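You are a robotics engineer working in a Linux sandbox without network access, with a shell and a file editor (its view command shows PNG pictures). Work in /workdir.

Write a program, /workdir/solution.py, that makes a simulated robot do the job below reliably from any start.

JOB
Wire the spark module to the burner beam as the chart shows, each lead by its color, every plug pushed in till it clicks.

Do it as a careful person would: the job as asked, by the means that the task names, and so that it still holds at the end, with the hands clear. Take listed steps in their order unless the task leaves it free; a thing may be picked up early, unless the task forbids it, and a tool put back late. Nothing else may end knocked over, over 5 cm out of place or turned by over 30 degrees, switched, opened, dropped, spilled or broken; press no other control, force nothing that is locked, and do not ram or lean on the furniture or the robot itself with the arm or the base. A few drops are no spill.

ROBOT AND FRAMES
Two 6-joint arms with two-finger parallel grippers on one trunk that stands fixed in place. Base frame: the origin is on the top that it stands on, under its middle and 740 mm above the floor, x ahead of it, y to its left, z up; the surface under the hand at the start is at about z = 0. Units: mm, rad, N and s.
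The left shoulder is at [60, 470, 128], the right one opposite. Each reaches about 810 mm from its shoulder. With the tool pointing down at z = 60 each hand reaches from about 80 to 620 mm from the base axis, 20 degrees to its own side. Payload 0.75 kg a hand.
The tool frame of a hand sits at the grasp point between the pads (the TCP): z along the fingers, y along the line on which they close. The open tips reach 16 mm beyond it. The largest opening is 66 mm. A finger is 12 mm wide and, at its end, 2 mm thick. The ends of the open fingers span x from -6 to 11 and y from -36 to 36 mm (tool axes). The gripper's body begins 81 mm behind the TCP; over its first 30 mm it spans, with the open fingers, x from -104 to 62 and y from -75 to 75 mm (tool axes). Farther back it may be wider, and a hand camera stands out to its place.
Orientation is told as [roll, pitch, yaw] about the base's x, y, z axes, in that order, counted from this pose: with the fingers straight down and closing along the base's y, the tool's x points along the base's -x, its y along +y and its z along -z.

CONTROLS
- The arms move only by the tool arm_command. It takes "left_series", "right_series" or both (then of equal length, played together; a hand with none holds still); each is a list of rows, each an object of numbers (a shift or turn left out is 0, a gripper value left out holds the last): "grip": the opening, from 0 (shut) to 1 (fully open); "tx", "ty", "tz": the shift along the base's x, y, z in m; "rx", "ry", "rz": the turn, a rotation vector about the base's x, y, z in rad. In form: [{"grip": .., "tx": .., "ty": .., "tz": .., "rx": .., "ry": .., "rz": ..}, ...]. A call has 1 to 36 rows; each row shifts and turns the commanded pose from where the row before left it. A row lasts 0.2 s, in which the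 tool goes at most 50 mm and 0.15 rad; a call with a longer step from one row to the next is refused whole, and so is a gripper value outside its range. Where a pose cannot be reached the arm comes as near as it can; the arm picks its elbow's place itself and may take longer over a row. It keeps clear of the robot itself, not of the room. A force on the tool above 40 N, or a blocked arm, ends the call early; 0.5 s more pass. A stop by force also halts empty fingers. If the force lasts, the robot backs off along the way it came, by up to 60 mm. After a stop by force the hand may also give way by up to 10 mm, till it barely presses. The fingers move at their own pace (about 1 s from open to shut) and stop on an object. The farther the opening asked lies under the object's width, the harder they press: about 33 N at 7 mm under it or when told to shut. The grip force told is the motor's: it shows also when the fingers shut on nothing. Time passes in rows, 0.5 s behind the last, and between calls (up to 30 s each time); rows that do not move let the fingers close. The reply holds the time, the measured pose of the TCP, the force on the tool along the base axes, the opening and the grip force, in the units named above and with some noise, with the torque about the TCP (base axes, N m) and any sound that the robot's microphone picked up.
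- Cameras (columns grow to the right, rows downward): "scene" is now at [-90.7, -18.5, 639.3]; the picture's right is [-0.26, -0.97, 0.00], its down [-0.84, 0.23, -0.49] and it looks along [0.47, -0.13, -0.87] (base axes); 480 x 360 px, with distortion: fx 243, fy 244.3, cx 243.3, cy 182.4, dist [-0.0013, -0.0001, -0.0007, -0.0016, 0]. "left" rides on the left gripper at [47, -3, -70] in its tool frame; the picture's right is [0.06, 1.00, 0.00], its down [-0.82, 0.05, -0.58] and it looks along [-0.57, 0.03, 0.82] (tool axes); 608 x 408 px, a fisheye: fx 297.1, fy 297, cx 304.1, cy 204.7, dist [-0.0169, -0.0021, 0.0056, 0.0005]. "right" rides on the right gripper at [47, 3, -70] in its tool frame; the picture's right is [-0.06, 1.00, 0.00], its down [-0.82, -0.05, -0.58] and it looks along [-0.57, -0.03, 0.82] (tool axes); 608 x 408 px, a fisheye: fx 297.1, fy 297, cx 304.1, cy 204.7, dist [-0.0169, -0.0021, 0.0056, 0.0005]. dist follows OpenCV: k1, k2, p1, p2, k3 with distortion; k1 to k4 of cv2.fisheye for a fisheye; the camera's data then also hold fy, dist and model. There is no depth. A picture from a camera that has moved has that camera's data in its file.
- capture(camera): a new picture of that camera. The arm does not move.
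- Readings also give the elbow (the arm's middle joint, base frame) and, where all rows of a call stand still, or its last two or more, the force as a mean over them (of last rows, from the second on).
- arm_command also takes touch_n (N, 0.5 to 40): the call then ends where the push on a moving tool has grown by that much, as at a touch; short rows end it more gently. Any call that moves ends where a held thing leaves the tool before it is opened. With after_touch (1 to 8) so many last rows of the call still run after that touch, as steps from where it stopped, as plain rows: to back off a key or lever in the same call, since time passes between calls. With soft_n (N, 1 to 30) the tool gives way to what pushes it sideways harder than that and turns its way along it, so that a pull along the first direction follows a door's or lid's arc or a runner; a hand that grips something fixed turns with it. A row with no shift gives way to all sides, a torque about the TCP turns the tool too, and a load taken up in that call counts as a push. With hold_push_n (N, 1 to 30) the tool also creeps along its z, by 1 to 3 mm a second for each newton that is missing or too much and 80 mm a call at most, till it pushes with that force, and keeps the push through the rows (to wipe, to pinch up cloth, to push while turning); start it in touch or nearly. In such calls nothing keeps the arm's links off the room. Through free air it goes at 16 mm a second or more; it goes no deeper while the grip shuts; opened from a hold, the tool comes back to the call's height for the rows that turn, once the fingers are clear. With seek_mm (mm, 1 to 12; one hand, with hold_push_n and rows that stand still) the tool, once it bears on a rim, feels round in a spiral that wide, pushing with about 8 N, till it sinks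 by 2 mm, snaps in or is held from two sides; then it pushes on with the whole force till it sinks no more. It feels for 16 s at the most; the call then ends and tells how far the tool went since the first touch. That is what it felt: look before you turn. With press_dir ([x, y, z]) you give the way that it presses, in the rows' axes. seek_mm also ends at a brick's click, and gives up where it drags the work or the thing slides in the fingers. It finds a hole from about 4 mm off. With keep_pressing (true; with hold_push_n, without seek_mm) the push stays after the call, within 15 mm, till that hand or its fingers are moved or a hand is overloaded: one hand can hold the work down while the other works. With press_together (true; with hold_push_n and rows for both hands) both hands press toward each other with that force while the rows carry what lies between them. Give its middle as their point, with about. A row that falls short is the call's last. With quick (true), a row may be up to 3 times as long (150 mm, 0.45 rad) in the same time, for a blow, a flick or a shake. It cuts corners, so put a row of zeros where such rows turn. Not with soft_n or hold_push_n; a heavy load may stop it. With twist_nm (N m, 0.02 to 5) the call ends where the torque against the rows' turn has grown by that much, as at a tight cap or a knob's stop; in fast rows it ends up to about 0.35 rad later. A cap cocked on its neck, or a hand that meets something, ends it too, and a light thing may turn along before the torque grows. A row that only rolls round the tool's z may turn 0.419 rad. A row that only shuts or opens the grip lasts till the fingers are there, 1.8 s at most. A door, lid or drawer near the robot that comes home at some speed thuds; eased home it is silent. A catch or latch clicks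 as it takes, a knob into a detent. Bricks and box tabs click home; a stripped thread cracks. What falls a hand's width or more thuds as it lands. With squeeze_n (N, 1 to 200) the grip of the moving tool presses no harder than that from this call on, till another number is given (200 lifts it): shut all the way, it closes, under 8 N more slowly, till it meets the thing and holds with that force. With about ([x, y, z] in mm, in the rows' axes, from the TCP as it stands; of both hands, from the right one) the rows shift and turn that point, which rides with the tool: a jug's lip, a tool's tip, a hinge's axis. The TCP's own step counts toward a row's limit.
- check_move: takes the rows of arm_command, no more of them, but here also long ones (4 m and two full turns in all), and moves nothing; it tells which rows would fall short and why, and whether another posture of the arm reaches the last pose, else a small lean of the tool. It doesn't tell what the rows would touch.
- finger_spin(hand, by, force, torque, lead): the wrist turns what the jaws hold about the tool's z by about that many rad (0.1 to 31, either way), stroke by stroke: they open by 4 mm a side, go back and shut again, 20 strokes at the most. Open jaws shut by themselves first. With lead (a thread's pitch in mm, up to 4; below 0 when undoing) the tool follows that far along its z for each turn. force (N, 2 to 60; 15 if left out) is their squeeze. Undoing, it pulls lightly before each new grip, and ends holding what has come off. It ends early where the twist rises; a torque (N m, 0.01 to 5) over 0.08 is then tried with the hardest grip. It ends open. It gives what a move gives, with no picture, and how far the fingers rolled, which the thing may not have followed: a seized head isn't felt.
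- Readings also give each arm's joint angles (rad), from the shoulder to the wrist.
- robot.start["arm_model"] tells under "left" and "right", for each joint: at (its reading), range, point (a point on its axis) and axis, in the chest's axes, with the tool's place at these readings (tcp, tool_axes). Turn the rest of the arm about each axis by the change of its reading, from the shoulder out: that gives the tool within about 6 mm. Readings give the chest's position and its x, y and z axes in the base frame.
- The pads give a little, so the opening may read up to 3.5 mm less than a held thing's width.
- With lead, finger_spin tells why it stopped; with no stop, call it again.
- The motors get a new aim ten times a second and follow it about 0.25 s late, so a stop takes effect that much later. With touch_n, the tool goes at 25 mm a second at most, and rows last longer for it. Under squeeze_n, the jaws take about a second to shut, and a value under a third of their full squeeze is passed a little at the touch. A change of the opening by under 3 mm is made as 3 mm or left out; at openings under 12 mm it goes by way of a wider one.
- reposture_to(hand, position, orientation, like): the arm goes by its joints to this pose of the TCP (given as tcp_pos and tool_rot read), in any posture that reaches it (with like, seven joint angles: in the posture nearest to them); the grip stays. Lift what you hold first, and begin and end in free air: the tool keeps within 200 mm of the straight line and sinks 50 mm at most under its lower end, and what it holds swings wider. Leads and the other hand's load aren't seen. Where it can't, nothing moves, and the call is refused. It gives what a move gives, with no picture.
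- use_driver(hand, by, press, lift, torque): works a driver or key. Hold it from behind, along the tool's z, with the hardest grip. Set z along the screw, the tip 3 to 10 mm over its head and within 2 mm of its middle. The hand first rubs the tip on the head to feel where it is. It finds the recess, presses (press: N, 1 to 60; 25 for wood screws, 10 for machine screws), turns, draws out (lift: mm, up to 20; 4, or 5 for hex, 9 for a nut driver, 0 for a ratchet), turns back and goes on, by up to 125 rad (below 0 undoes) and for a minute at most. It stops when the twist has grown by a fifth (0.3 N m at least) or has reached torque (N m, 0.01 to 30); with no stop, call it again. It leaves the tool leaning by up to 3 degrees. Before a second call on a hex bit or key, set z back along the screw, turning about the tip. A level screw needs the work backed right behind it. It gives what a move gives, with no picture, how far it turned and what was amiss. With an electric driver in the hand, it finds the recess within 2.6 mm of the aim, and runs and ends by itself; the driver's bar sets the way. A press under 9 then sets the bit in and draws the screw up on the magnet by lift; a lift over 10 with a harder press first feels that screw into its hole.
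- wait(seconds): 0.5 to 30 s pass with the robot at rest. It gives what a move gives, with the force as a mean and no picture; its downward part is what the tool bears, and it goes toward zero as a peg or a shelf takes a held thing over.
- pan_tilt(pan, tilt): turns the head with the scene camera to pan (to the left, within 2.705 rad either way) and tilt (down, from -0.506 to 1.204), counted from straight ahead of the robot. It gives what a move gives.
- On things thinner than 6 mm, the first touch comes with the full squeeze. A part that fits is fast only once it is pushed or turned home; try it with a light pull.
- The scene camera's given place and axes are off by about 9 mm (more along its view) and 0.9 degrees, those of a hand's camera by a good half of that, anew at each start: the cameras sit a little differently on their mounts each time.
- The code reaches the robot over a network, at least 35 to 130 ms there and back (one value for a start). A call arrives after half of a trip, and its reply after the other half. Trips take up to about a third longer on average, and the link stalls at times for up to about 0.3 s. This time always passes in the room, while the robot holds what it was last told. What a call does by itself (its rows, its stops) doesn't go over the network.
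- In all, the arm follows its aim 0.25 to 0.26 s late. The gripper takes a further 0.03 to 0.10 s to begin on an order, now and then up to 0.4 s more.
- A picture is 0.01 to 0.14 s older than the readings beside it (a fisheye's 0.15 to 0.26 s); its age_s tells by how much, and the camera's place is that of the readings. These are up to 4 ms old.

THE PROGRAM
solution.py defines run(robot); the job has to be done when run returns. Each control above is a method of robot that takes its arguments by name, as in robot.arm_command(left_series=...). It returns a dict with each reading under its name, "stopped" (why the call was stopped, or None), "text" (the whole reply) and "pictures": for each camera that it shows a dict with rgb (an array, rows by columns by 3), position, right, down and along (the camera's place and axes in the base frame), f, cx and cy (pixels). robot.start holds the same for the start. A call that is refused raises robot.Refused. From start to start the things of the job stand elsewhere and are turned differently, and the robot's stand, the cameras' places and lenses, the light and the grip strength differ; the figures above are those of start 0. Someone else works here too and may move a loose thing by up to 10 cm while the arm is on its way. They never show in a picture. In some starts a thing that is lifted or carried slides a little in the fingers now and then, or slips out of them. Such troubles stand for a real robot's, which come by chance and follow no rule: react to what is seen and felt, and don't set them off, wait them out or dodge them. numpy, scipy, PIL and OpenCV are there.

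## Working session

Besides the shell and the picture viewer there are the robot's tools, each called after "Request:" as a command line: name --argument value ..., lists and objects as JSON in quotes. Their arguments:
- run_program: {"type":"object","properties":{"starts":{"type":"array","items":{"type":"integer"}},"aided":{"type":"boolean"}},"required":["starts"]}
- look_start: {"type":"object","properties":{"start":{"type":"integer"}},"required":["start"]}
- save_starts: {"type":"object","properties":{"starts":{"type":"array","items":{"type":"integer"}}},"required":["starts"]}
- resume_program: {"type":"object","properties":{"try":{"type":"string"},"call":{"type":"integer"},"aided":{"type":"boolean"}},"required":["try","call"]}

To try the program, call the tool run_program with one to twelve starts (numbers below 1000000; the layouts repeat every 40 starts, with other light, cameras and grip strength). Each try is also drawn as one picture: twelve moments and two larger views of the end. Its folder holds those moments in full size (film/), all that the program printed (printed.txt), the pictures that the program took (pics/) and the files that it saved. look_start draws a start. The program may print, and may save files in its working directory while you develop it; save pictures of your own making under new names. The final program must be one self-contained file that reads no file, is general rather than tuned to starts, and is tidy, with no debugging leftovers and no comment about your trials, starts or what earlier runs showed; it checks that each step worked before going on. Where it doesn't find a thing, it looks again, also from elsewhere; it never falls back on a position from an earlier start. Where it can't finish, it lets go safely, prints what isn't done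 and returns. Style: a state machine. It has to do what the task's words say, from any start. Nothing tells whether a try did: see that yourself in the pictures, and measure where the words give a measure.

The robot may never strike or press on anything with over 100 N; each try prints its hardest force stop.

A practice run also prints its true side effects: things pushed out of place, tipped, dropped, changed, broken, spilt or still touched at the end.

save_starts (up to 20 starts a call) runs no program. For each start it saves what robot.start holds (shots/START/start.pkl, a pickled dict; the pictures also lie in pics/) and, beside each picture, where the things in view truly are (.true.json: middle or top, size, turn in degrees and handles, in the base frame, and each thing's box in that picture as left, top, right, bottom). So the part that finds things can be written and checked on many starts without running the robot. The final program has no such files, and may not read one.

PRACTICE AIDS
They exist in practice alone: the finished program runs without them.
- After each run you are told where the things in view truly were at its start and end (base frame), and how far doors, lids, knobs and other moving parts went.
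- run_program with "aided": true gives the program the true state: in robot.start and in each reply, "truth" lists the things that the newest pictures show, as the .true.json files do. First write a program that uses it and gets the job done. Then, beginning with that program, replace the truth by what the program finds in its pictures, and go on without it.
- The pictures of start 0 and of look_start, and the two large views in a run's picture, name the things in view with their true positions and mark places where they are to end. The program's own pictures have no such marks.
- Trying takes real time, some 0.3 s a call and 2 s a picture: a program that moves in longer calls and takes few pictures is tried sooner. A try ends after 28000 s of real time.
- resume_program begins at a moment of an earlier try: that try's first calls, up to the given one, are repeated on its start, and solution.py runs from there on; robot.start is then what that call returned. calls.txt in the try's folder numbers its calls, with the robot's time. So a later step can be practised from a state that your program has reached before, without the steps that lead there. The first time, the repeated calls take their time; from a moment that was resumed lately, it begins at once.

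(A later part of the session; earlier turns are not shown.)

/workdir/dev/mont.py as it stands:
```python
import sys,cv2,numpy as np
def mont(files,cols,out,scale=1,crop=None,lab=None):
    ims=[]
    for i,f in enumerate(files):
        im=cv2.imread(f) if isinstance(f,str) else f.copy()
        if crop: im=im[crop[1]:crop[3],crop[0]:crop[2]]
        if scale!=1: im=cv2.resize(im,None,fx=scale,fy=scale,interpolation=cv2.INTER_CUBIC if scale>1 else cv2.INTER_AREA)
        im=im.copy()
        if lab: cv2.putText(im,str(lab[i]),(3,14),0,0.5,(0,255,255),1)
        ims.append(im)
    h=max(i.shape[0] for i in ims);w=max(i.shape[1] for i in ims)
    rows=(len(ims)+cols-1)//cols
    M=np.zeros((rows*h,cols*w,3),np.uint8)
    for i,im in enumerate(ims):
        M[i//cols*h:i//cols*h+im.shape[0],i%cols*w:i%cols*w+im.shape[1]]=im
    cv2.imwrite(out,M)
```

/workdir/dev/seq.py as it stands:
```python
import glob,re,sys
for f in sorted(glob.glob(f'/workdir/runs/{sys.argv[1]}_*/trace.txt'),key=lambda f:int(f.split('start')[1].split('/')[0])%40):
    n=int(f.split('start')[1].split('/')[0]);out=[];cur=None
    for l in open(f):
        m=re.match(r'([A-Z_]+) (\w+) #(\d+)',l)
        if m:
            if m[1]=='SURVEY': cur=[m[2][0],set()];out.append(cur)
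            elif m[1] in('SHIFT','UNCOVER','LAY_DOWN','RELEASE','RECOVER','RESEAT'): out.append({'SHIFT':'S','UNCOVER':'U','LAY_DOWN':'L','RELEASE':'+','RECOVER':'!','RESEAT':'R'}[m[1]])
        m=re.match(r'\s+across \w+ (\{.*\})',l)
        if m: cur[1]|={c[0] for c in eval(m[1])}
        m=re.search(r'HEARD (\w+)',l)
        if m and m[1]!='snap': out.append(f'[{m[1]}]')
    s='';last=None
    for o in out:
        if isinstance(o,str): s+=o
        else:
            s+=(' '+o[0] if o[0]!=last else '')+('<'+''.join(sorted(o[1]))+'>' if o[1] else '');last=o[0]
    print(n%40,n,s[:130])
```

```bash
cd /workdir/dev; python seq.py 034; grep -nE "^(PLAN|UNCOVER|LAY_DOWN|SHIFT|REACH|GRASP|RELEASE)|errand|TROUBLE|found blue" ../runs/034_start4121/trace.txt | cut -c1-260 | sed -n 1,200p | awk 'NR>28 && NR<110'; grep -n -B6 -A3 STOPPED ../runs/034_start4114/trace.txt | cut -c1-220
```

```text
1 4121  w<y> r++ b<r>SUU!U!U!LU!U! g<r>S++ y++ w<g>S++ bU!U!U!U!LU!U!U!U!LU!U!U!U!LU!L+U+
13 4133  r++ w++ bS+U+ g<r>S++ ySU+U+
17 4137  r++ w<y> b+U+ ySU++ w<b>S++ gSL++
21 4141  w<y> rS++ b<r>S++ y<w>S++ w++ gS+U+
27 4147  r<b> wS++ b<r>S+U+ r<w>S+U+ yS++ gS++
33 4073  b<r> r++ b+U+ w<b>S++ ySL+L+ gSU++
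33 4113  b<r> r++ b+U!U!+ w<b>S++ yS++ gSU++
33 4153  b<r> r++ b+U+ w<b>S++ yS++ gSU++
34 34  r<b> w++ bSUL++ r+U+ yS+U+ gS++
34 4114  r<b> w++ bSUL++ r+UU+ yS+U+ gS++
244:UNCOVER blue #144 sim 305 real 654
249:     found blue ['1.20 [-273.4  110.9    1.6] y-17.8 r-9.0'] T[219.0, 124.0, 7.0] y-16 r0 T[165.0, 11.0, 7.0] y-18 r0
250:  TROUBLE there is no hold on the blue cable
258:     found blue ['1.20 [-220.   225.     4.3] y-9.9 r-8.2', '1.18 [-273.3  111.3    2.7] y-17.0 r-4.2'] T[219.0, 124.0, 7.0] y-16 r0 T[165.0, 11.0, 7.0] y-18 r0
262:     found blue ['1.20 [-220.3  225.     4.6] y-8.0 r-12.7', '1.20 [-273.9  111.     4.4] y-16.9 r-8.2'] T[219.0, 124.0, 7.0] y-16 r0 T[165.0, 11.0, 7.0] y-18 r0
263:     found blue ['1.20 [-220.3  225.     4.6] y-8.0 r-12.7', '1.20 [-273.9  111.     4.4] y-16.9 r-8.2'] T[219.0, 124.0, 7.0] y-16 r0 T[165.0, 11.0, 7.0] y-18 r0
266:PLAN blue #154 sim 319 real 677
267:UNCOVER blue #154 sim 319 real 677
272:     found blue ['1.15 [-273.   110.6    1.9] y-17.7 r-2.9'] T[219.0, 124.0, 7.0] y-16 r0 T[165.0, 11.0, 7.0] y-18 r0
273:  TROUBLE there is no hold on the blue cable
281:     found blue ['1.20 [-273.3  111.4    3. ] y-16.7 r-6.0', '1.20 [-219.6  225.6    3.7] y-11.7 r-5.4'] T[219.0, 124.0, 7.0] y-16 r0 T[165.0, 11.0, 7.0] y-18 r0
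285:     found blue ['1.20 [-220.2  225.4    3.2] y-9.4 r-11.9', '1.20 [-274.   111.1    2.6] y-16.8 r-13.2'] T[219.0, 124.0, 7.0] y-16 r0 T[165.0, 11.0, 7.0] y-18 r0
286:     found blue ['1.20 [-220.2  225.4    3.2] y-9.4 r-11.9', '1.20 [-274.   111.1    2.6] y-16.8 r-13.2'] T[219.0, 124.0, 7.0] y-16 r0 T[165.0, 11.0, 7.0] y-18 r0
289:PLAN blue #164 sim 333 real 702
290:UNCOVER blue #164 sim 333 real 702
295:     found blue ['1.20 [-273.5  111.1    2. ] y-18.0 r-8.7'] T[219.0, 124.0, 7.0] y-16 r0 T[165.0, 11.0, 7.0] y-18 r0
296:  TROUBLE there is no hold on the blue cable
304:     found blue ['1.20 [-273.3  111.4    2.5] y-17.0 r-7.0', '1.20 [-219.8  225.4    4.3] y-10.4 r-7.9'] T[219.0, 124.0, 7.0] y-16 r0 T[165.0, 11.0, 7.0] y-18 r0
308:     found blue ['1.20 [-221.1  224.5    6. ] y-11.9 r-7.0', '1.18 [-274.3  111.5    3.4] y-17.1 r-7.2'] T[219.0, 124.0, 7.0] y-16 r0 T[165.0, 11.0, 7.0] y-18 r0
309:     found blue ['1.20 [-221.1  224.5    6. ] y-11.9 r-7.0', '1.18 [-274.3  111.5    3.4] y-17.1 r-7.2'] T[219.0, 124.0, 7.0] y-16 r0 T[165.0, 11.0, 7.0] y-18 r0
312:PLAN blue #174 sim 347 real 728
315:   errand left 0.5 False [-219.8  225.4    4.3] y-10.4 r0.0 -> None [-210.   281.4    6.5] y74.5 r0.0 roll 0.00
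316:REACH blue #176 sim 351 real 754
320:     found blue ['1.20 [-221.2  225.6    6. ] y-16.0 r-1.1', '0.88 [-275.1  113.4    6.3] y-18.8 r-0.8'] T[219.0, 124.0, 7.0] y-16 r0 T[165.0, 11.0, 7.0] y-18 r0
327:GRASP blue #183 sim 369 real 776
331:LAY_DOWN blue #185 sim 373 real 780
340:     found blue ['1.18 [-274.5  111.5    6. ] y-19.9 r-7.1', '1.12 [-210.4  281.9    6.2] y22.6 r-4.1'] T[230.0, 182.0, 7.0] y22 r0 T[165.0, 10.0, 7.0] y-18 r0
344:     found blue ['1.20 [-210.6  281.6    6.3] y21.6 r-2.4', '1.18 [-273.7  110.3    5.6] y-21.0 r-6.8'] T[230.0, 182.0, 7.0] y22 r0 T[165.0, 10.0, 7.0] y-18 r0
345:     found blue ['1.20 [-210.6  281.6    6.3] y21.6 r-2.4', '1.18 [-273.7  110.3    5.6] y-21.0 r-6.8'] T[230.0, 182.0, 7.0] y22 r0 T[165.0, 10.0, 7.0] y-18 r0
348:PLAN blue #193 sim 390 real 803
349:UNCOVER blue #193 sim 390 real 804
354:     found blue ['1.20 [-273.9  111.1    2.9] y-17.8 r-5.6'] T[230.0, 182.0, 7.0] y22 r0 T[165.0, 10.0, 7.0] y-18 r0
355:  TROUBLE there is no hold on the blue cable
363:     found blue ['1.20 [-273.9  111.1    4. ] y-20.1 r-6.9', '1.01 [-210.4  282.     6. ] y22.3 r-3.9'] T[230.0, 182.0, 7.0] y22 r0 T[165.0, 10.0, 7.0] y-18 r0
367:     found blue ['1.18 [-273.1  109.9    6.1] y-21.1 r-8.1', '1.15 [-209.4  281.6    5.5] y20.2 r-8.1'] T[230.0, 182.0, 7.0] y22 r0 T[165.0, 10.0, 7.0] y-18 r0
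368:     found blue ['1.18 [-273.1  109.9    6.1] y-21.1 r-8.1', '1.15 [-209.4  281.6    5.5] y20.2 r-8.1'] T[230.0, 182.0, 7.0] y22 r0 T[165.0, 10.0, 7.0] y-18 r0
371:PLAN blue #203 sim 404 real 824
372:UNCOVER blue #203 sim 404 real 824
377:     found blue ['1.18 [-274.3  111.     2.6] y-17.7 r-6.9'] T[230.0, 182.0, 7.0] y22 r0 T[165.0, 10.0, 7.0] y-18 r0
378:  TROUBLE there is no hold on the blue cable
396:   errand haul green right 0.55 True 37 [-217.7  155.5    2. ] y-72.5 r0.0 -> [-210.    40.2    6.5] y22.9 r0.0
397:SHIFT green #215 sim 423 real 885
424:PLAN green #232 sim 481 real 953
425:   errand right 0.5 False [-212.1   43.9    2.5] y31.6 r-0.0 -> ('beam', 'GND') [  19.2 -120.    32. ] y0.0 r0.0 roll 0.00
426:REACH green #232 sim 481 real 954
436:GRASP green #238 sim 491 real 972
456:RELEASE green #250 sim 512 real 1020
470:PLAN green #257 sim 524 real 1049
471:   errand right 0.5 False [-235.3   89.5    6.4] y96.5 r-0.0 -> ('module', 'GND') [-12.8 -68.   32. ] y0.0 r0.0 roll 0.00
472:REACH green #257 sim 524 real 1050
482:GRASP green #263 sim 534 real 1065
503:RELEASE green #276 sim 555 real 1099
524:PLAN yellow #285 sim 568 real 1126
525:   errand right 0.5 False [ -65.6 -147.5    5. ] y11.7 r0.0 -> ('beam', '2') [ 19.2 165.   32. ] y0.0 r0.0 roll 0.25
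526:REACH yellow #285 sim 568 real 1128
536:GRASP yellow #291 sim 578 real 1144
557:RELEASE yellow #304 sim 598 real 1188
573:PLAN yellow #313 sim 616 real 1209
574:   errand right 0.5 False [ -80.1 -182.     8.7] y-78.4 r0.0 -> ('module', 'A') [-12.8  68.   32. ] y0.0 r0.0 roll 0.00
575:REACH yellow #313 sim 616 real 1210
585:GRASP yellow #319 sim 626 real 1224
605:RELEASE yellow #331 sim 644 real 1261
628:   errand haul white right 0.2 True 39 [-266.4 -151.8    2. ] y-90.5 r0.0 -> [-270.   -79.2    6.5] y0.0 r0.0
629:SHIFT white #342 sim 664 real 1355
656:PLAN white #359 sim 724 real 1405
657:   errand right 0.5 False [-269.2  -85.7    4.6] y11.0 r-0.0 -> ('beam', '4') [  19.2 -255.    32. ] y0.0 r0.0 roll -0.25
658:REACH white #359 sim 724 real 1406
668:GRASP white #365 sim 734 real 1425
690:RELEASE white #378 sim 755 real 1456
704:PLAN white #385 sim 766 real 1468
705:   errand right 0.5 False [-267.2  -32.9    4.9] y108.7 r-0.0 -> ('module', 'C') [-12.8   0.   32. ] y0.0 r0.0 roll 0.00
706:REACH white #385 sim 766 real 1468
716:GRASP white #391 sim 776 real 1480
736:RELEASE white #403 sim 796 real 1518
749:     found blue ['1.20 [-273.6  110.8    3.2] y-17.9 r-3.2', '1.20 [-210.   281.6    5.4] y25.4 r-7.5'] T[230.0, 182.0, 7.0] y22 r0 T[165.0, 10.0, 7.0] y-18 r0
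753:     found blue ['1.20 [-209.4  282.2    5.4] y27.8 r-11.5', '1.18 [-273.4  111.     2.1] y-17.6 r-4.7'] T[230.0, 182.0, 7.0] y22 r0 T[165.0, 10.0, 7.0] y-18 r0
754:     found blue ['1.20 [-209.4  282.2    5.4] y27.8 r-11.5', '1.18 [-273.4  111.     2.1] y-17.6 r-4.7'] T[230.0, 182.0, 7.0] y22 r0 T[165.0, 10.0, 7.0] y-18 r0
757:PLAN blue #412 sim 808 real 1536
758:UNCOVER blue #412 sim 808 real 1536
763:     found blue ['1.20 [-273.3  110.5    2.7] y-17.9 r-6.8'] T[230.0, 182.0, 7.0] y22 r0 T[165.0, 10.0, 7.0] y-18 r0
764:  TROUBLE there is no hold on the blue cable
524-     pin [-3.8  0.3 -0.2] held [ 4.   0.1 11. ] vs first [-0.2  0.1  0.2] [-0.1 -0.4 -0.2]
525-PUSH red #303 sim 560 real 1113
526-   #304 l mv [-26.7  36.8  43.3] err [ 2.9 -0.1  0.4] rot [-0.1  0.2 -0. ] F [-17.3  13.3  -0.1] w 11.5 11.0 st 0.00
527-   #305 l mv [-21.9  36.8  43.3] err [ 1.7 -0.   0.2] rot [0.1 0.4 0.3] F [-15.3   9.2   0.7] w 11.5 11.0 st 0.05
528-   #306 l mv [-18.3  36.8  43.3] err [-0.5 -0.4  0.5] rot [-0.1  0.7  0.6] F [-21.9  15.5   2.6] w 11.5 11.0 st 0.07
529-     HEARD snap
530:     STOPPED stopped in row 4 (left hand): the force on the tool passed its limit at 40 N (the readings are from after the stop); the commanded pose is now the measured one
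531-   #308 l mv [-12.4  36.8  43.3] err [-1.9 -0.   0.3] rot [0.1 0.4 0. ] F [-21.5  15.1   5.1] w 11.5 10.0 st 0.10
532-RELEASE red #308 sim 569 real 1125
533-   #309 l mv [-14.4  36.8  43.5] err [ 0.1  0.2 -0. ] rot [0.3 0.1 0.1] F [-12.9  15.9   0.7] w 11.5  st 0.11
```

```bash
cd /workdir/dev; sed -n 150,250p ../runs/034_start4121/trace.txt | cut -c1-230; cat see.py | head -40
```

```text
   #90 r mv [-13.7  34.1  42.7] err [ 2.4 -0.   2.4] rot [ 0.3 -0.  -0.3] F [-18.2  -2.1   5.8] w 11.8 17.0 st 0.00
   #91 r mv [-9.3 34.1 42.7] err [-2.   0.   2.3] rot [ 0.2  0.3 -0.1] F [-20.  -10.3   6.2] w 11.8 10.0 st 0.00
RELEASE red #91 sim 178 real 435
   #92 r mv [-11.3  34.1  45. ] err [-0.1  0.1  0. ] rot [ 0.  -0.  -0.2] F [-3.3 -1.   3.3] w 11.8  st 0.00
   #93 grip 23.0 -> 22.8
   #94 r mv [-26.2  34.   89.8] err [ 0.1 -0.4 -3.6] rot [-0.3  0.1  0.2] F [ 3.   2.9 -4.3] w 22.8  st 0.00
CHECK red #94 sim 182 real 439
   #95 r mv [-35.4  34.   94.1] err [ 0.2 -0.   2.9] rot [ 0.3 -0.1  0.3] F [ -7.5 -10.3  -1.6] w 66.0  st 0.00
   #96 pic35 r marks 12 jump [-0.  -0.8  0. ] cpu 2.2
     refit red [-12.1  34.   32.1] y0.3 r-0.5 d [0.6 0.  0.1] T[459.0, 145.0, 32.0] y0 r0 T[427.0, -66.0, 32.0] y0 r-1
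     gap red ('module', 'B') -0.6
CHOOSE red #96 sim 184 real 446
LOCATE blue #96 sim 184 real 446
   #97 r mv [-127.1   97.9  172. ] err [0.3 0.7 0.5] rot [ 0. -0.  0.] F [ -7.8 -11.1  -4.9] w 66.0  st 0.00
   #98 pic36 r marks 7 jump [ 0.1 -0.4 -0.3] cpu 1.1
     found blue ['1.20 [-97.2 125.8   8.3] y5.3 r-8.8', '1.20 [-95.4 174.4   4.7] y-5.5 r-5.4'] T[343.0, 73.0, 7.0] y-8 r0 T[343.0, 26.0, 7.0] y4 r0
SURVEY blue #98 sim 188 real 453
   #99 r mv [-227.8   85.3  210.2] err [ 1.9 -0.2 -2. ] rot [-0.3  0.1 -0.1] F [ 5.1 11.1  1.9] w 66.0  st 0.00
   #100 pic37 r marks 11 jump [0.1 0.3 0.1] cpu 1.5
     found blue ['1.18 [-98.5 125.4   9.1] y4.3 r-4.6', '1.18 [-96.3 173.5   6.3] y-5.1 r-5.3'] T[343.0, 73.0, 7.0] y-8 r0 T[343.0, 26.0, 7.0] y4 r0
     found blue ['1.18 [-98.5 125.4   9.1] y4.3 r-4.6', '1.18 [-96.3 173.5   6.3] y-5.1 r-5.3'] T[343.0, 73.0, 7.0] y-8 r0 T[343.0, 26.0, 7.0] y4 r0
     across blue {'red'} steps 50
     across blue {'red'} steps 50
   #101 r mv [-226.5   82.1  191.1] err [-0.6  0.3 -0.5] rot [-0.3  0.1 -0.3] F [ 4.2 12.6  2.9] w 66.0  st 0.00
   #102 pic38 r marks 11 jump [ 0.  -0.  -0.2] cpu 1.4
   errand haul blue left 0.55 True 35 [-284.6  166.     2. ] y63.6 r0.0 -> [-230.   181.2    6.5] y-22.9 r0.0
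SHIFT blue #102 sim 198 real 495
   #103 r mv [-127.7 -282.1  228.2] err [-1.4 -0.1  1.6] rot [-0.1 -0.2 -0.2] F [ 0.6 -0.1 -5.3] w 66.0  st 0.00
   #104 l mv [-281.9  171.6   61.5] err [ 1.2  1.1 -3.2] rot [ 0.2 -0.1 -0. ] F [ 0.6 -1.5  5.1] w 25.8  st 0.11
   #105 pic39 l marks 0 jump [0. 0. 0.] cpu 0.1
     cable blue [-286.7  167.1    2. ] y65.2 r0.0 d [0.  2.3 0. ]
   #106 l mv [-284.1  172.7   20.5] err [ 0.1  0.7 -0. ] rot [ 0.5  0.1 -0.2] F [ 2.2 -2.   4.4] w 17.8  st 0.35
   #107 l mv [-284.1  172.7   18.5] err [-0.2  0.4 -0.1] rot [0.1 0.2 0.2] F [ 1.9 -2.2  5. ] w 17.8  st 0.37
   #108 l mv [-284.1  172.7   17. ] err [-0.3  0.2  0.3] rot [0.1 0.3 0.1] F [ 2.6 -1.   7.3] w 17.8  st 0.38
   #109 l mv [-284.1  172.7   15.5] err [ 0.1 -0.4  1.7] rot [-0.2  0.1  0.1] F [ 1.4  3.1 14.5] w 17.0  st 0.39
   #110 l mv [-284.   172.3   17.2] err [ 0.4  0.1 -0.1] rot [-0.2 -0.1 -0.1] F [-1.5  1.  -1.3] w 17.8  st 0.40
   #111 grip 0 -> 2.0
   #112 pic40 l marks 0 jump [0. 0. 0.] cpu 0.1
   #113 l mv [-281.9  171.6  278.5] err [-0.5 -0.2 -2.1] rot [-0.  -0.1  0.1] F [-5.   9.  -6.8] w 2.0  st 0.00
   #114 l mv [-409.6  257.2   26.5] err [ 1.5 -0.8 -0. ] rot [ 0.2  0.1 -0.2] F [ 1.5 -2.   6.2] w 2.0  st 0.37
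   #115 grip 24.0 -> 24.0
   #116 l mv [-408.4  256.4   80. ] err [-1.2 -0.3  1.4] rot [-0.3 -0.  -0.1] F [ 0.7 -0.1 -7.4] w 24.0  st 0.02
CHOOSE blue #116 sim 244 real 542
LOCATE blue #116 sim 244 real 542
   #117 l mv [-260.3  181.2  180. ] err [-0.8 -0.4 -1.4] rot [ 0.4  0.3 -0.2] F [-3.3  9.9 -3.6] w 66.0  st 0.00
   #118 pic41 l marks 6 jump [-0.4 -0.  -0.2] cpu 0.8
     found blue ['1.20 [-242.5  146.6    4.5] y-17.8 r-6.6', '1.20 [-220.7  224.8    5.3] y-13.6 r-7.7'] T[219.0, 124.0, 7.0] y-16 r0 T[197.0, 46.0, 7.0] y-18 r0
SURVEY blue #118 sim 250 real 550
   #119 l mv [-360.2  274.9  210.2] err [0.1 0.1 2.3] rot [-0.6 -0.2  0.2] F [ 1.6 -9.1  4.6] w 66.0  st 0.00
   #120 pic42 l marks 0 jump [0. 0. 0.] cpu 0.0
     found blue ['1.20 [-220.7  224.5    6.6] y-16.6 r-6.0', '1.20 [-242.8  146.3    6.6] y-20.1 r-5.2'] T[219.0, 124.0, 7.0] y-16 r0 T[197.0, 46.0, 7.0] y-18 r0
     found blue ['1.20 [-220.7  224.5    6.6] y-16.6 r-6.0', '1.20 [-242.8  146.3    6.6] y-20.1 r-5.2'] T[219.0, 124.0, 7.0] y-16 r0 T[197.0, 46.0, 7.0] y-18 r0
     across blue set() steps 50
     across blue set() steps 50
PLAN blue #120 sim 253 real 558
   #121 l mv [-226.5  141.1  200. ] err [ 0.1  0.6 -2.9] rot [0.2 0.1 0. ] F [-5.5 13.7 -5.7] w 66.0  st 0.00
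   #122 pic43 l marks 7 jump [-0.1 -0.2 -0.2] cpu 1.3
   errand left 0 False [-242.5  146.6    4.5] y-17.8 r-0.0 -> None [-210.    81.1    6.5] y-34.4 r0.0 roll 0.00
REACH blue #122 sim 257 real 582
   #123 l mv [-237.9  145.1   70. ] err [-0.2 -0.1  0.4] rot [ 0.2 -0.3  0.1] F [ 1.4 -2.4  3.2] w 44.0  st 0.00
   #124 pic44 l marks 5 jump [ 0.5 -0.   0.2] cpu 0.8
     found blue ['1.20 [-242.8  146.7    5.5] y-17.5 r-4.1', '1.20 [-221.1  224.4    5.7] y-14.5 r-2.2'] T[219.0, 124.0, 7.0] y-16 r0 T[197.0, 46.0, 7.0] y-18 r0
UNCOVER blue #124 sim 266 real 594
   #125 grip 44.0 -> 44.0
   #126 l mv [-238.1  145.6   80. ] err [-0.7  0.7 -1.7] rot [ 0.3  0.2 -0.4] F [-0.6  1.3 -6.6] w 44.0  st 0.00
   #127 l mv [-295.7  197.1  124.2] err [ 0.4 -0.7  2. ] rot [-0.4  0.3  0.1] F [  3.7 -10.7   2.3] w 66.0  st 0.00
   #128 pic45 l marks 4 jump [ 0.1 -0.  -0.2] cpu 0.6
     found blue ['1.20 [-243.1  146.7    5.7] y-18.4 r-4.0', '1.00 [-221.6  224.8    6.2] y-15.7 r-3.3'] T[219.0, 124.0, 7.0] y-16 r0 T[197.0, 46.0, 7.0] y-18 r0
   #129 l mv [-127.2  487.4  229.4] err [ 0.7 -0.1 -1.5] rot [0.3 0.5 0. ] F [-6.4  1.5 -4.4] w 66.0  st 0.00
   #130 r mv [-274.2  156.9   65.4] err [ 0.5  0.4 -0.1] rot [-0.  -0.3  0.3] F [1.5 3.  4.1] w 26.0  st 0.00
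   #131 pic46 r marks 0 jump [0. 0. 0.] cpu 0.1
     cable blue [-280.2  158.6    5.9] y-17.6 r0.0 d [-0.   0.1  0. ]
   #132 r mv [-274.3  156.8   24.4] err [-1.6 -0.8 -3.4] rot [-0.1  0.2  0.1] F [1.6 4.4 2.2] w 18.0  st 0.00
   #133 r mv [-274.3  156.8   22.4] err [ 1.1 -1.4  0.6] rot [-0.2  0.  -0. ] F [-3.2 -6.3  1.8] w 18.0  st 0.00
   #134 r mv [-274.3  156.8   20.9] err [0.2 0.3 0.7] rot [-0.1 -0.  -0.1] F [2.1 2.2 3.3] w 18.0  st 0.00
   #135 r mv [-274.3  156.8   19.4] err [-0.9  0.4  0.7] rot [ 0.1 -0.1 -0. ] F [1.5 2.5 3.5] w 18.0  st 0.00
   #136 grip 0 -> 2.0
   #137 pic47 r marks 0 jump [0. 0. 0.] cpu 0.1
   #138 r mv [-308.3  118.5   23.4] err [-0.4 -0.7 -3.3] rot [-0.4  0.4  0.2] F [2.8 4.  2.1] w 2.0  st 0.00
   #139 grip 24.0 -> 24.0
   #140 r mv [-309.1  117.8   80. ] err [-0.6 -0.   0.3] rot [-0.  -0.3 -0.2] F [-0.2  0.1 -5.5] w 24.0  st 0.00
CHOOSE blue #140 sim 296 real 634
LOCATE blue #140 sim 296 real 634
   #141 r mv [-278.2  113.3  172. ] err [1.1 0.7 4. ] rot [ 0.4 -0.1 -0.2] F [ -3.2 -12.3  -4.3] w 66.0  st 0.00
   #142 pic48 r marks 8 jump [ 0.3  0.3 -0.2] cpu 1.0
     found blue ['1.20 [-219.1  225.9    3.3] y-7.1 r-12.7', '1.20 [-273.3  111.7    2.8] y-16.6 r-9.8'] T[219.0, 124.0, 7.0] y-16 r0 T[165.0, 11.0, 7.0] y-18 r0
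SURVEY blue #142 sim 302 real 644
   #143 r mv [-308.1  121.9  210.2] err [-0.2  0.1  0.1] rot [ 0.2 -0.2 -0.1] F [ -4.5 -11.4  -5.4] w 66.0  st 0.00
   #144 pic49 r marks 0 jump [0. 0. 0.] cpu 0.1
     found blue ['1.20 [-274.2  111.7    2.6] y-16.5 r-11.2', '1.18 [-221.   225.1    5.1] y-10.8 r-9.4'] T[219.0, 124.0, 7.0] y-16 r0 T[165.0, 11.0, 7.0] y-18 r0
     found blue ['1.20 [-274.2  111.7    2.6] y-16.5 r-11.2', '1.18 [-221.   225.1    5.1] y-10.8 r-9.4'] T[219.0, 124.0, 7.0] y-16 r0 T[165.0, 11.0, 7.0] y-18 r0
     across blue set() steps 50
     across blue set() steps 50
PLAN blue #144 sim 305 real 654
UNCOVER blue #144 sim 305 real 654
   #145 grip 66.0 -> 66.0
   #146 r mv [-308.1  122.4  210.7] err [ 0.4 -0.  -0.3] rot [-0.  0.  0.] F [ -4.6 -11.7  -4.4] w 66.0  st 0.00
   #147 r mv [-287.4  123.1  130. ] err [ 0.3 -0.3 -0.5] rot [-0.3  0.4 -0. ] F [ -4.6 -13.6  -2.7] w 66.0  st 0.00
   #148 pic50 r marks 0 jump [0. 0. 0.] cpu 0.1
     found blue ['1.20 [-273.4  110.9    1.6] y-17.8 r-9.0'] T[219.0, 124.0, 7.0] y-16 r0 T[165.0, 11.0, 7.0] y-18 r0
  TROUBLE there is no hold on the blue cable
"""see.py RUN pics(comma or a-b) [cols] [scale] [crop]: the pictures of a run with the fits drawn in"""
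from lib import *
import sys,pickle,glob
from mont import mont
np.set_printoptions(precision=1,suppress=True,linewidth=200)
def folder(run):
    a=str(run).split('_');return sorted(glob.glob(f'/workdir/runs/{int(a[0]):03d}_'+(f'start{a[1]}' if len(a)>1 else '*')))[0]
def load(run):
    r=folder(run);L={d['pic']:d for d in pickle.load(open(r+'/log.pkl','rb'))}
    files=sorted((f for f in glob.glob(r+'/pics/*.png') if '/000_' not in f),key=lambda f:int(f.split('/')[-1].split('_')[0]))
    if min(L)==1: files=files[len(files)-max(L):]
    for k,d in L.items(): d['file']=files[k-1] if k<=len(files) else None
    return L
def view(d):
    v=View(dict(d['raw'],rgb=cv2.imread(d['file'])[...,::-1]));v.pose,v.mount,v.opening,v.marks=d['pose'],d['mount'],d['opening'],d['marks']
    hide_fingers(v,v.opening+3.2*(d['held'] is not None));v.seated=[home(Socket(*s)) for s in d['seated']];return v
def draw(d,sc=1,fits=None,v=None):
    v=v or view(d);im=cv2.resize(v.rgb[...,::-1].astype(np.uint8),None,fx=sc,fy=sc,interpolation=cv2.INTER_CUBIC)
    def P(p): return tuple(np.round((np.asarray(p)+.5)*sc-.5).astype(int))
    for p in v.marks.values(): cv2.circle(im,P(p),2,(0,255,0),-1)
    for c,e,r,a in (d['fits'] if fits is None else fits):
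        T=r if r is not None else e;px,_,sh=plug_contour(v,T)
        for p,s in zip(px,sh): cv2.circle(im,P(p),1,((255,255,0) if r is not None else (255,0,255)) if s else (90,90,90),-1)
    for course in d.get('courses',[]):
        for T in course: cv2.circle(im,P(v.project(T[:3,3])),1,(255,0,255),-1)
    return im
if __name__=='__main__':
    L=load(sys.argv[1]);ks=[]
    for p in sys.argv[2].split(','): ks+=list(range(int(p.split('-')[0]),int(p.split('-')[-1])+1))
    ks=[k for k in ks if k in L]
    cols=int(sys.argv[3]) if len(sys.argv)>3 else 3;sc=float(sys.argv[4]) if len(sys.argv)>4 else 0.85
    crop=[int(int(x)*sc) for x in sys.argv[5].split(',')] if len(sys.argv)>5 else None
    mont([draw(L[k],sc) for k in ks],cols,'/workdir/v/a.png',crop=crop,lab=[f"{k} {L[k]['state']}" for k in ks])
```

```bash
cd /workdir; cat src/p4_arm.py; sed -n 1,63p src/p0_head.py
```

```text
# ---------------------------------------------------------------- one arm

class Trouble(Exception):
    """A step has not worked."""


class Lag:
    """Learns how far an arm's joints stay behind their commands.

    Its state holds, for each joint, the friction, the sag under the arm's weight and a rest that fades as
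    the arm moves on. The first six rows of its covariance tell how well the commanded pose is known.
    """

    FRICTION = np.array([2.8, 15.5, 8, 2.8, 4, 2.6]) * 1e-3
    SAG = np.array([0, 46, 16, 20, 30, 0]) * 1e-6
    SCATTER = np.array([1.2, 1.5, 2, 2.5, 2.5, 2.5]) * 1e-3
    AIM, REST = np.array([6, 6, 6, 0.015, 0.015, 0.015]), np.full(6, 3.5e-3)

    def __init__(self, chain):
        self.chain = chain
        self.way = np.zeros(6)
        self.state = np.r_[self.FRICTION, self.SAG, np.zeros(6)]
        self.first = np.diag(np.r_[self.AIM, 5e-4 + 0.15 * self.FRICTION, 2e-7 + 0.25 * self.SAG, self.REST]) ** 2
        self.cover = self.first.copy()

    def slopes(self, angles):
        return np.hstack([np.diag(self.way), np.diag(self.chain.jacobian(angles)[1][2]), np.eye(6)])

    def command(self, before, angles):
        """What to command so that the joints, coming from before, come to rest at these angles."""
        self.way = np.where(np.abs(angles - before) > 0.0005, np.sign(angles - before), self.way)
        return angles + self.slopes(angles) @ self.state

    def after_stop(self, angles):
        """The pose that the arm must be aimed at when a stop has left it standing at these angles."""
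        self.way = np.zeros(6)
        self.cover[:6, :6] += np.diag(self.AIM) ** 2
        return self.chain.pose(self.command(angles, angles))

    def learn(self, command, start, end):
        """Take in how a move has ended; returns the pose that it must truly have been aimed at.

        An end far from the expected one counts for little, since the hand may have touched something.
        """
        keep = np.r_[np.ones(18), np.full(6, np.exp(-np.linalg.norm(end - start) - 0.03))]
        self.state *= keep[6:]
        self.cover = self.cover * np.outer(keep, keep) + (1.002 - keep ** 2) * self.first
        pose, jacobian = self.chain.jacobian(end)
        surprise = command - end - self.slopes(end) @ self.state
        telling = (np.abs(end - start) > 0.002) | (surprise * self.way > 0)
        slopes = np.hstack([inv(jacobian) @ block_diag(np.eye(3), pose[:3, :3]), self.slopes(end)])[telling]
        trust = inv(slopes @ self.cover @ slopes.T + np.diag(self.SCATTER[telling] ** 2))
        oddness = max(surprise[telling] @ trust @ surprise[telling] / 20, 1)
        gain = self.cover @ slopes.T @ trust / oddness ** 2
        change = gain @ np.clip(surprise[telling], -0.03, 0.03)
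        self.state += change[6:]
        self.cover -= gain @ slopes @ self.cover
        self.cover = (self.cover + self.cover.T) / 2 + 0.03 * min(oddness - 1, 3) * self.first
        return shifted(self.chain.pose(command), -change[:3]) @ frame(axes=turn(-change[3:6]))


class Arm:
    """Moves one hand to true poses in the work frame, making up for the joints' friction and sag."""

    STIFFNESS = np.array([170, 250, 350, 100, 160, 30]) * 1e3
    HULL = np.array([[x, y, -81] for x in (-104, -20, 62) for y in (-75, 0, 75)]
                    + [[x, y, -110] for x in (-104, 62) for y in (-75, 75)]
                    + [[65, y, -60] for y in (-20, 20)]
                    + [[x, side * y, z] for side in (1, -1)
                       for z, y, *xs in ((16, 14, -3, 7), (0, 20, -6, 11), (-15, 25, -8, 15), (-30, 30, -11, 17),
                                         (-36, 37, -12, 20), (-42, 53, -14, 24), (-50, 75, -20, 26)) for x in xs])

    def __init__(self, robot, side):
        self.robot, self.side, self.sign = robot, side, SIDES[side]
        self.chain = Chain(robot.start, side)
        self.locator = Locator(self.chain, OUT_OF_REACH)
        self.read(robot.start)
        self.aim = self.chain.pose(self.angles)
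        self.lag = Lag(self.chain)

    @property
    def pose(self):
        return self.locator.tool(self.angles)

    def station(self, x, out, z, pitch=0.0):
        """A hand pose that is given from the robot's base, out mm to this arm's own side."""
        return inv(self.locator.parts()[1]) @ frame([x, out * self.sign, z], hand_axes(pitch=pitch))

    def read(self, reply):
        def reading(name):
            return np.array(reply[f'{self.side}_{name}'], float)

        pose = frame(reading('tcp_pos'), Rotation.from_euler('xyz', reading('tool_rot')).as_matrix() @ FINGERS_DOWN)
        self.angles = self.chain.solve(pose, reading('joint angles')[self.chain.moving])[0]
        self.opening, self.force = float(reading('grip_width')), reading('force')
        self.clicked = any(sound in str(reply.get('heard')) for sound in ('snap', 'click'))

    def strain(self, angles):
        """Nil for an easy posture; over 1 near full stretch, a straight wrist or a joint's limit."""
        room = np.minimum(angles - self.chain.limits[:, 0], self.chain.limits[:, 1] - angles).min()
        return max((1.05 - angles[2]) / 0.55, (0.7 - angles[4]) / 0.45, (0.35 - room) / 0.25, 0)

    def collides(self, pose, seated):
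        """Whether the hand would meet the table, the work, a seated plug or the robot itself."""
        x, y, z = carry(pose, self.HULL).T
        top = np.where(np.abs(y) < 25, BUTTON[2] + 10, MODULE_HEIGHT + 4)
        module = (x > -1.5) & (np.abs(y) < MODULE_HALF_WIDTH + 4) & (z < top)
        beam = (x > MODULE_DEPTH - 3) & (np.abs(y) < BEAM_HALF_WIDTH + 25) & (z < BEAM_HEIGHT + 10)
        plugs = [(x > socket.place[0] - 55) & (np.hypot(y - socket.place[1], z - SOCKET_HEIGHT) < 11)
                 for socket in seated]
        hand = carry(self.locator.parts()[1] @ pose, np.vstack([self.HULL, [[0, 0, -200]]]))[:, :2]
        shoulder = self.chain.points[0, :2]
        return ((module | beam | (x > 150) | (z < -4)).any() or np.any(plugs)
                or np.linalg.norm(hand, axis=1).min() < 85 or np.linalg.norm(hand - shoulder, axis=1).min() < 130
                or np.linalg.norm(np.linspace(shoulder, hand[-1], 20), axis=1).min() < 110)

    def effort(self, poses, seated=(), stretch=FULL_STRETCH):
        """The worst strain over the poses; infinite if one is out of reach or would collide."""
        worst = 0.0
        for pose in poses:
            in_base = self.locator.parts()[1] @ pose
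            if np.linalg.norm(self.chain.stretch(in_base)) > stretch or self.collides(pose, seated):
                return np.inf
            swing = np.arctan2(*(in_base[:2, 3] - self.chain.points[0, :2])[::-1])
            twist = np.arctan2(-in_base[0, 1], in_base[1, 1]) - swing
            sense = self.chain.axes[0, 2]
            angles, miss = self.locator.solve(pose, np.array([sense * swing, 0.7, 1.3, 0, 1.1, -sense * twist]))
            worst = max(worst, self.strain(angles))
            if miss > 0.5 or worst > 1:
                return np.inf
        return worst

    def line(self, angles, goal, pace, spin):
        """Joint angles from these along a straight line to the goal, with a further spin about the vertical."""
        pose, path = self.locator.tool(angles), []
        shift, rotation = difference(pose, goal)
        count = int(max(np.linalg.norm(shift) / pace, np.linalg.norm(rotation + spin * UP) / 0.12)) + 1
        for share in np.arange(1, count + 1) / count:
            axes = turn(share * spin * UP) @ turn(share * rotation) @ pose[:3, :3]
            angles, miss = self.locator.solve(frame(pose[:3, 3] + share * shift, axes), angles)
            if miss > 3:
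                return None
            path.append(angles)
        return path

    def route(self, goals, pace):
        """Joint angles through the goals, with a rest at each; in free air the wrist may go the long way round."""
        path = [self.angles]
        for start, goal in zip((self.pose, *goals), goals):
            spins = (0, 2 * np.pi, -2 * np.pi) if min(start[2, 3], goal[2, 3]) > 60 else (0,)
            line = next(filter(None, (self.line(path[-1], goal, pace, spin) for spin in spins)), None)
            if line is None:
                raise Trouble(f'the {self.side} arm cannot reach there')
            path += line + line[-1:]
        return path[1:]

    def send(self, rows):
        before = self.angles
        for first in range(0, len(rows), 36):
            reply = self.robot.arm_command(**{f'{self.side}_series': rows[first:first + 36]})
            self.read(reply)
            if reply['stopped']:
                self.aim = self.lag.after_stop(self.angles)
                raise Trouble(f"the {self.side} arm was stopped: {reply['stopped']}")
        self.locator.travel(400 * np.linalg.norm(self.angles - before))

    def move(self, *goals, pace=42.0, opening=None, push=None):
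        """Go through the goals; with push, end by pressing along the work frame's x with that force."""
        start, rows = self.angles, []
        path = self.route(goals, pace)
        befores, loads = [start] + path, np.zeros(len(path))
        jacobian, forward = self.chain.jacobian(path[-1])[1], np.r_[self.locator.parts()[1][:3, 0], 0, 0, 0]
        if push is not None:
            path += [path[-1]] * 2
            befores = np.array(path) - (path[-1] - start + np.linalg.solve(jacobian, 5 * forward))
            loads = np.r_[loads[1:], 0.5, 1, 1] * push
        lever = jacobian.T @ forward / self.STIFFNESS
        for before, angles, load in zip(befores, path, loads):
            command = self.lag.command(before, angles) + load * lever
            aim = self.chain.pose(command)
            shift, rotation = difference(self.aim, aim)
            count = int(max(np.linalg.norm(shift) / 49, np.linalg.norm(rotation) / 0.145)) + 1
            steps = np.r_[shift / 1000, rotation] / count
            rows += [dict(zip(('tx', 'ty', 'tz', 'rx', 'ry', 'rz'), steps.tolist())) for _ in range(count)]
            self.aim = aim
        if opening is not None:
            rows[0]['grip'] = opening / FULL_OPENING
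        self.send(rows)
        if push is None:
            self.aim = self.lag.learn(command, start, self.angles)

    def fly(self, goal, opening=None):
        """Go to the goal by a way that stays above the plugs and off the beam."""
        def clear(pose, front, floor):
            x, y, z = pose[:3, 3]
            return frame([min(x, front), y, max(z, floor)], pose[:3, :3])

        stops = [self.pose]
        for stop in (clear(self.pose, np.inf, 55), clear(self.pose, -65, 80), clear(goal, -65, 80)):
            if min(distance(stop, stops[-1]), distance(stop, goal)) > 10:
                stops.append(stop)
        self.move(*stops[1:], goal, opening=opening)

    def grip(self, opening):
        self.send([{'grip': min(opening / FULL_OPENING, 1.0)}, {'tx': 0.0}, {'tx': 0.0}])

    def bears_down(self):
        return self.force[2] > 11

    def shut(self):
        """Shut the fingers, taking the strain off the joints first if they bear on the table."""
        if self.bears_down():
            self.lag.way = np.zeros(6)
            self.move(self.pose)
        self.grip(0)

    def picture(self):
        return View(self.robot.capture(camera=self.side)['pictures'][self.side])

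    def look(self, seated=(), held=None):
        """A picture with its pose corrected by the sockets in view, and with the fingers masked."""
        view = self.picture()
        view.mount, view.opening = self.locator.mount, self.opening
        view.pose = self.pose @ view.mount
        hide_fingers(view, self.opening + 3.2 * (held is not None))
        past_fingers = view.open.copy()
        for plug in [home(socket) for socket in seated] + ([] if held is None else [self.pose @ held]):
            view.open[plug_patch(view, plug, 0.8)] = 0
        view.marks = self.locator.register(view, self.angles, seated)
        view.open, view.seated = past_fingers, [home(socket) for socket in seated]
        return view


def home(socket):
    """The pose of a plug that is pushed all the way into a socket."""
    return frame(socket.place - BARREL_HALF * AHEAD)


def grasp_pose(pitch, along, depth, flipped=False):
    """The tool's pose in a plug's or cable's frame: pads at x = along, fingertips depth under the axis."""
    height = 16.3 * np.cos(pitch) + 7.3 * np.sin(pitch) - depth
    ahead = (height - 2.3 * np.sin(pitch)) * np.tan(pitch) - 2.3 * np.cos(pitch)
    return (frame(along * AHEAD, turn(UP * np.pi * flipped))
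            @ frame([-ahead, 0, height], hand_axes(pitch=pitch)))
"""Wires the spark module to the burner beam as the chart shows.

The hand cameras find the sockets by their printed labels, which also tells where each hand truly is.
Each plug is picked up, lined up with its socket by sight and pushed till it clicks; a plug that the
arm on its socket's side cannot reach is first laid in the middle of the table by the other arm.
"""
from collections import Counter, namedtuple
from enum import Enum
from functools import cached_property, lru_cache

import cv2
import numpy as np
from numpy.linalg import inv
from numpy.polynomial.polynomial import polyval
from scipy import ndimage
from scipy.linalg import block_diag
from scipy.optimize import linear_sum_assignment
from scipy.spatial.transform import Rotation

AHEAD, LEFT, UP = np.eye(3)
FINGERS_DOWN = np.diag([-1.0, 1.0, -1.0])
SIDES = {'left': 1, 'right': -1}
FULL_OPENING = 66.0
EASY_STRETCH, FULL_STRETCH = 0.96, 0.985
OUT_OF_REACH = 1000 * AHEAD

# The work frame lies on the table under socket C: x into the sockets, y to the left, z up (mm).
SOCKET_HEIGHT = 32.0
MODULE_DEPTH, MODULE_HALF_WIDTH, MODULE_HEIGHT = 32.0, 88.0, 64.0
BEAM_HALF_WIDTH, BEAM_HEIGHT = 300.0, 72.0
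RING_RADIUS, HOLE_RADIUS = 11.8, 2.2
BUTTON = np.array([14.0, 0.0, 73.0])
MODULE_SOCKETS = {'A': 68.0, 'B': 34.0, 'C': 0.0, 'D': -34.0, 'GND': -68.0}
BEAM_SOCKETS = {'1': 245.0, '2': 165.0, 'GND': -120.0, '3': -185.0, '4': -255.0}

# Width and pen strokes of each printed character, for a height of 100.
GLYPHS = {
    'A': (98, '8,104 45,0 52,0 90,104|24,66 74,66'),
    'B': (89, '10,0 10,100|9,7 56,6 74,20 71,36 56,48 9,49|57,47 76,61 81,79 58,95 9,93'),
    'C': (95, '84,21 72,12 51,3 24,15 12,35 12,66 25,85 51,97 72,88 85,77'),
    'D': (89, '10,0 10,100|10,8 42,6 67,17 79,37 78,63 67,83 42,94 10,91'),
    'G': (98, '85,21 72,11 51,3 24,15 12,35 12,66 25,85 55,96 89,80 89,56 60,56'),
    'N': (86, '9,104 9,0 14,0 72,100 77,100 77,-4'),
    '1': (68, '8,21 36,7 35,92|0,94 68,93'),
    '2': (70, '11,22 21,12 43,8 59,23 53,44 21,71 7,90 70,92'),
    '3': (72, '10,21 22,9 48,9 60,24 52,42 31,48 54,54 62,74 48,92 22,91 9,76'),
    '4': (78, '56,104 57,0 52,0 5,70 78,71'),
}

# A plug's frame lies in the middle of its barrel, x toward the pin.
BARREL_RADIUS, BARREL_HALF, BOOT_END, PIN_LENGTH = 6.5, 12.75, -24.0, 13.5
PIN_TIP = np.array([BARREL_HALF + PIN_LENGTH, 0, 0])
CABLE_RADIUS, PIN_RADIUS = 2.0, 2.0
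HUES = {'red': 2, 'yellow': 44, 'green': 135, 'blue': 220}
COLOURS = (*HUES, 'white')
LEAD_REACH = 340.0

# A loose lead lies in a U; its middle is so many steps of 5 mm along the cable.
U_LENGTH, U_WIDTH, MIDDLE_STEP = 195.0, 80.0, 37

# The chart leans back behind the beam; it has a row for each lead, with a dark box at either end.
CHART_MIDDLE, CHART_LEAN = np.array([253.0, 0.0, 127.0]), 0.52
CHART_ROW_PITCH, CHART_BOX = 40.4, (33.7, 16.6)
```

```bash
cd /workdir/dev; python see.py 34_4121 41,43,44,45,48,50 3 0.9; grep -nE "^(PLAN|UNCOVER|LAY_DOWN|SHIFT|REACH|GRASP|RELEASE|SURVEY)|errand|TROUBLE" ../runs/034_start4121/trace.txt | cut -c1-200 | awk -F: '$1>757' | tail -70
```

```text
867:LAY_DOWN blue #462 sim 880 real 1625
877:SURVEY blue #468 sim 891 real 1637
884:PLAN blue #470 sim 893 real 1640
885:UNCOVER blue #470 sim 893 real 1640
891:  TROUBLE there is no hold on the blue cable
900:SURVEY blue #478 sim 904 real 1652
907:PLAN blue #480 sim 906 real 1656
908:UNCOVER blue #480 sim 906 real 1657
914:  TROUBLE there is no hold on the blue cable
923:SURVEY blue #488 sim 916 real 1666
930:PLAN blue #490 sim 919 real 1671
931:UNCOVER blue #490 sim 919 real 1671
937:  TROUBLE there is no hold on the blue cable
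946:SURVEY blue #498 sim 929 real 1681
953:PLAN blue #500 sim 932 real 1686
954:UNCOVER blue #500 sim 932 real 1686
960:  TROUBLE there is no hold on the blue cable
969:SURVEY blue #508 sim 942 real 1696
976:PLAN blue #510 sim 945 real 1700
979:   errand left 0.5 False [-208.4  201.4    6.3] y-2.6 r0.0 -> None [-230.   240.1    6.5] y74.5 r0.0 roll 0.00
980:REACH blue #512 sim 949 real 1709
990:GRASP blue #518 sim 961 real 1721
993:LAY_DOWN blue #519 sim 963 real 1722
1003:SURVEY blue #525 sim 981 real 1740
1010:PLAN blue #527 sim 984 real 1744
1011:UNCOVER blue #527 sim 984 real 1744
1017:  TROUBLE there is no hold on the blue cable
1026:SURVEY blue #535 sim 994 real 1752
1033:PLAN blue #537 sim 996 real 1756
1034:UNCOVER blue #537 sim 996 real 1756
1040:  TROUBLE there is no hold on the blue cable
1049:SURVEY blue #545 sim 1006 real 1764
1056:PLAN blue #547 sim 1008 real 1768
1057:UNCOVER blue #547 sim 1008 real 1768
1063:  TROUBLE there is no hold on the blue cable
1072:SURVEY blue #555 sim 1018 real 1776
1079:PLAN blue #557 sim 1020 real 1779
1080:UNCOVER blue #557 sim 1020 real 1779
1086:  TROUBLE there is no hold on the blue cable
1095:SURVEY blue #565 sim 1030 real 1788
1102:PLAN blue #567 sim 1033 real 1791
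1105:   errand left 0.5 False [-228.9  240.1    5.8] y20.5 r0.0 -> None [-210.   200.1    6.5] y34.4 r0.0 roll 0.00
1106:REACH blue #569 sim 1036 real 1798
1116:GRASP blue #575 sim 1047 real 1808
1119:LAY_DOWN blue #576 sim 1049 real 1809
1129:SURVEY blue #582 sim 1059 real 1820
1136:PLAN blue #584 sim 1062 real 1824
1137:UNCOVER blue #584 sim 1062 real 1824
1143:  TROUBLE there is no room for the blue plug
1152:SURVEY blue #592 sim 1072 real 1833
1159:PLAN blue #594 sim 1075 real 1837
1162:   errand right 0 False [-272.9  109.1    2.5] y-13.4 r-0.0 -> None [-210.    80.     6.5] y-34.4 r0.0 roll 0.00
1163:REACH blue #596 sim 1078 real 1847
1174:GRASP blue #603 sim 1097 real 1862
1177:LAY_DOWN blue #604 sim 1099 real 1864
1187:SURVEY blue #610 sim 1109 real 1877
1194:PLAN blue #612 sim 1113 real 1883
1195:   errand right 0.5 False [-209.1   79.7    3.8] y-20.8 r-0.0 -> ('beam', '3') [  19.2 -185.    32. ] y0.0 r0.0 roll 0.00
1196:REACH blue #612 sim 1113 real 1883
1206:GRASP blue #618 sim 1125 real 1898
1228:RELEASE blue #632 sim 1149 real 1934
1242:PLAN blue #639 sim 1160 real 1946
1243:   errand right 0.5 False [-189.1  117.5    3.6] y96.0 r-0.0 -> ('module', 'D') [-12.8 -34.   32. ] y0.0 r0.0 roll 0.00
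1244:REACH blue #639 sim 1160 real 1946
1248:UNCOVER blue #641 sim 1166 real 1952
1272:PLAN blue #659 sim 1198 real 1986
1273:   errand right 0.5 False [-181.6   66.7    3.9] y96.1 r-0.0 -> ('module', 'D') [-12.8 -34.   32. ] y0.0 r0.0 roll 0.00
1274:REACH blue #659 sim 1198 real 1986
1285:GRASP blue #666 sim 1212 real 2001
1305:RELEASE blue #678 sim 1232 real 2037
```

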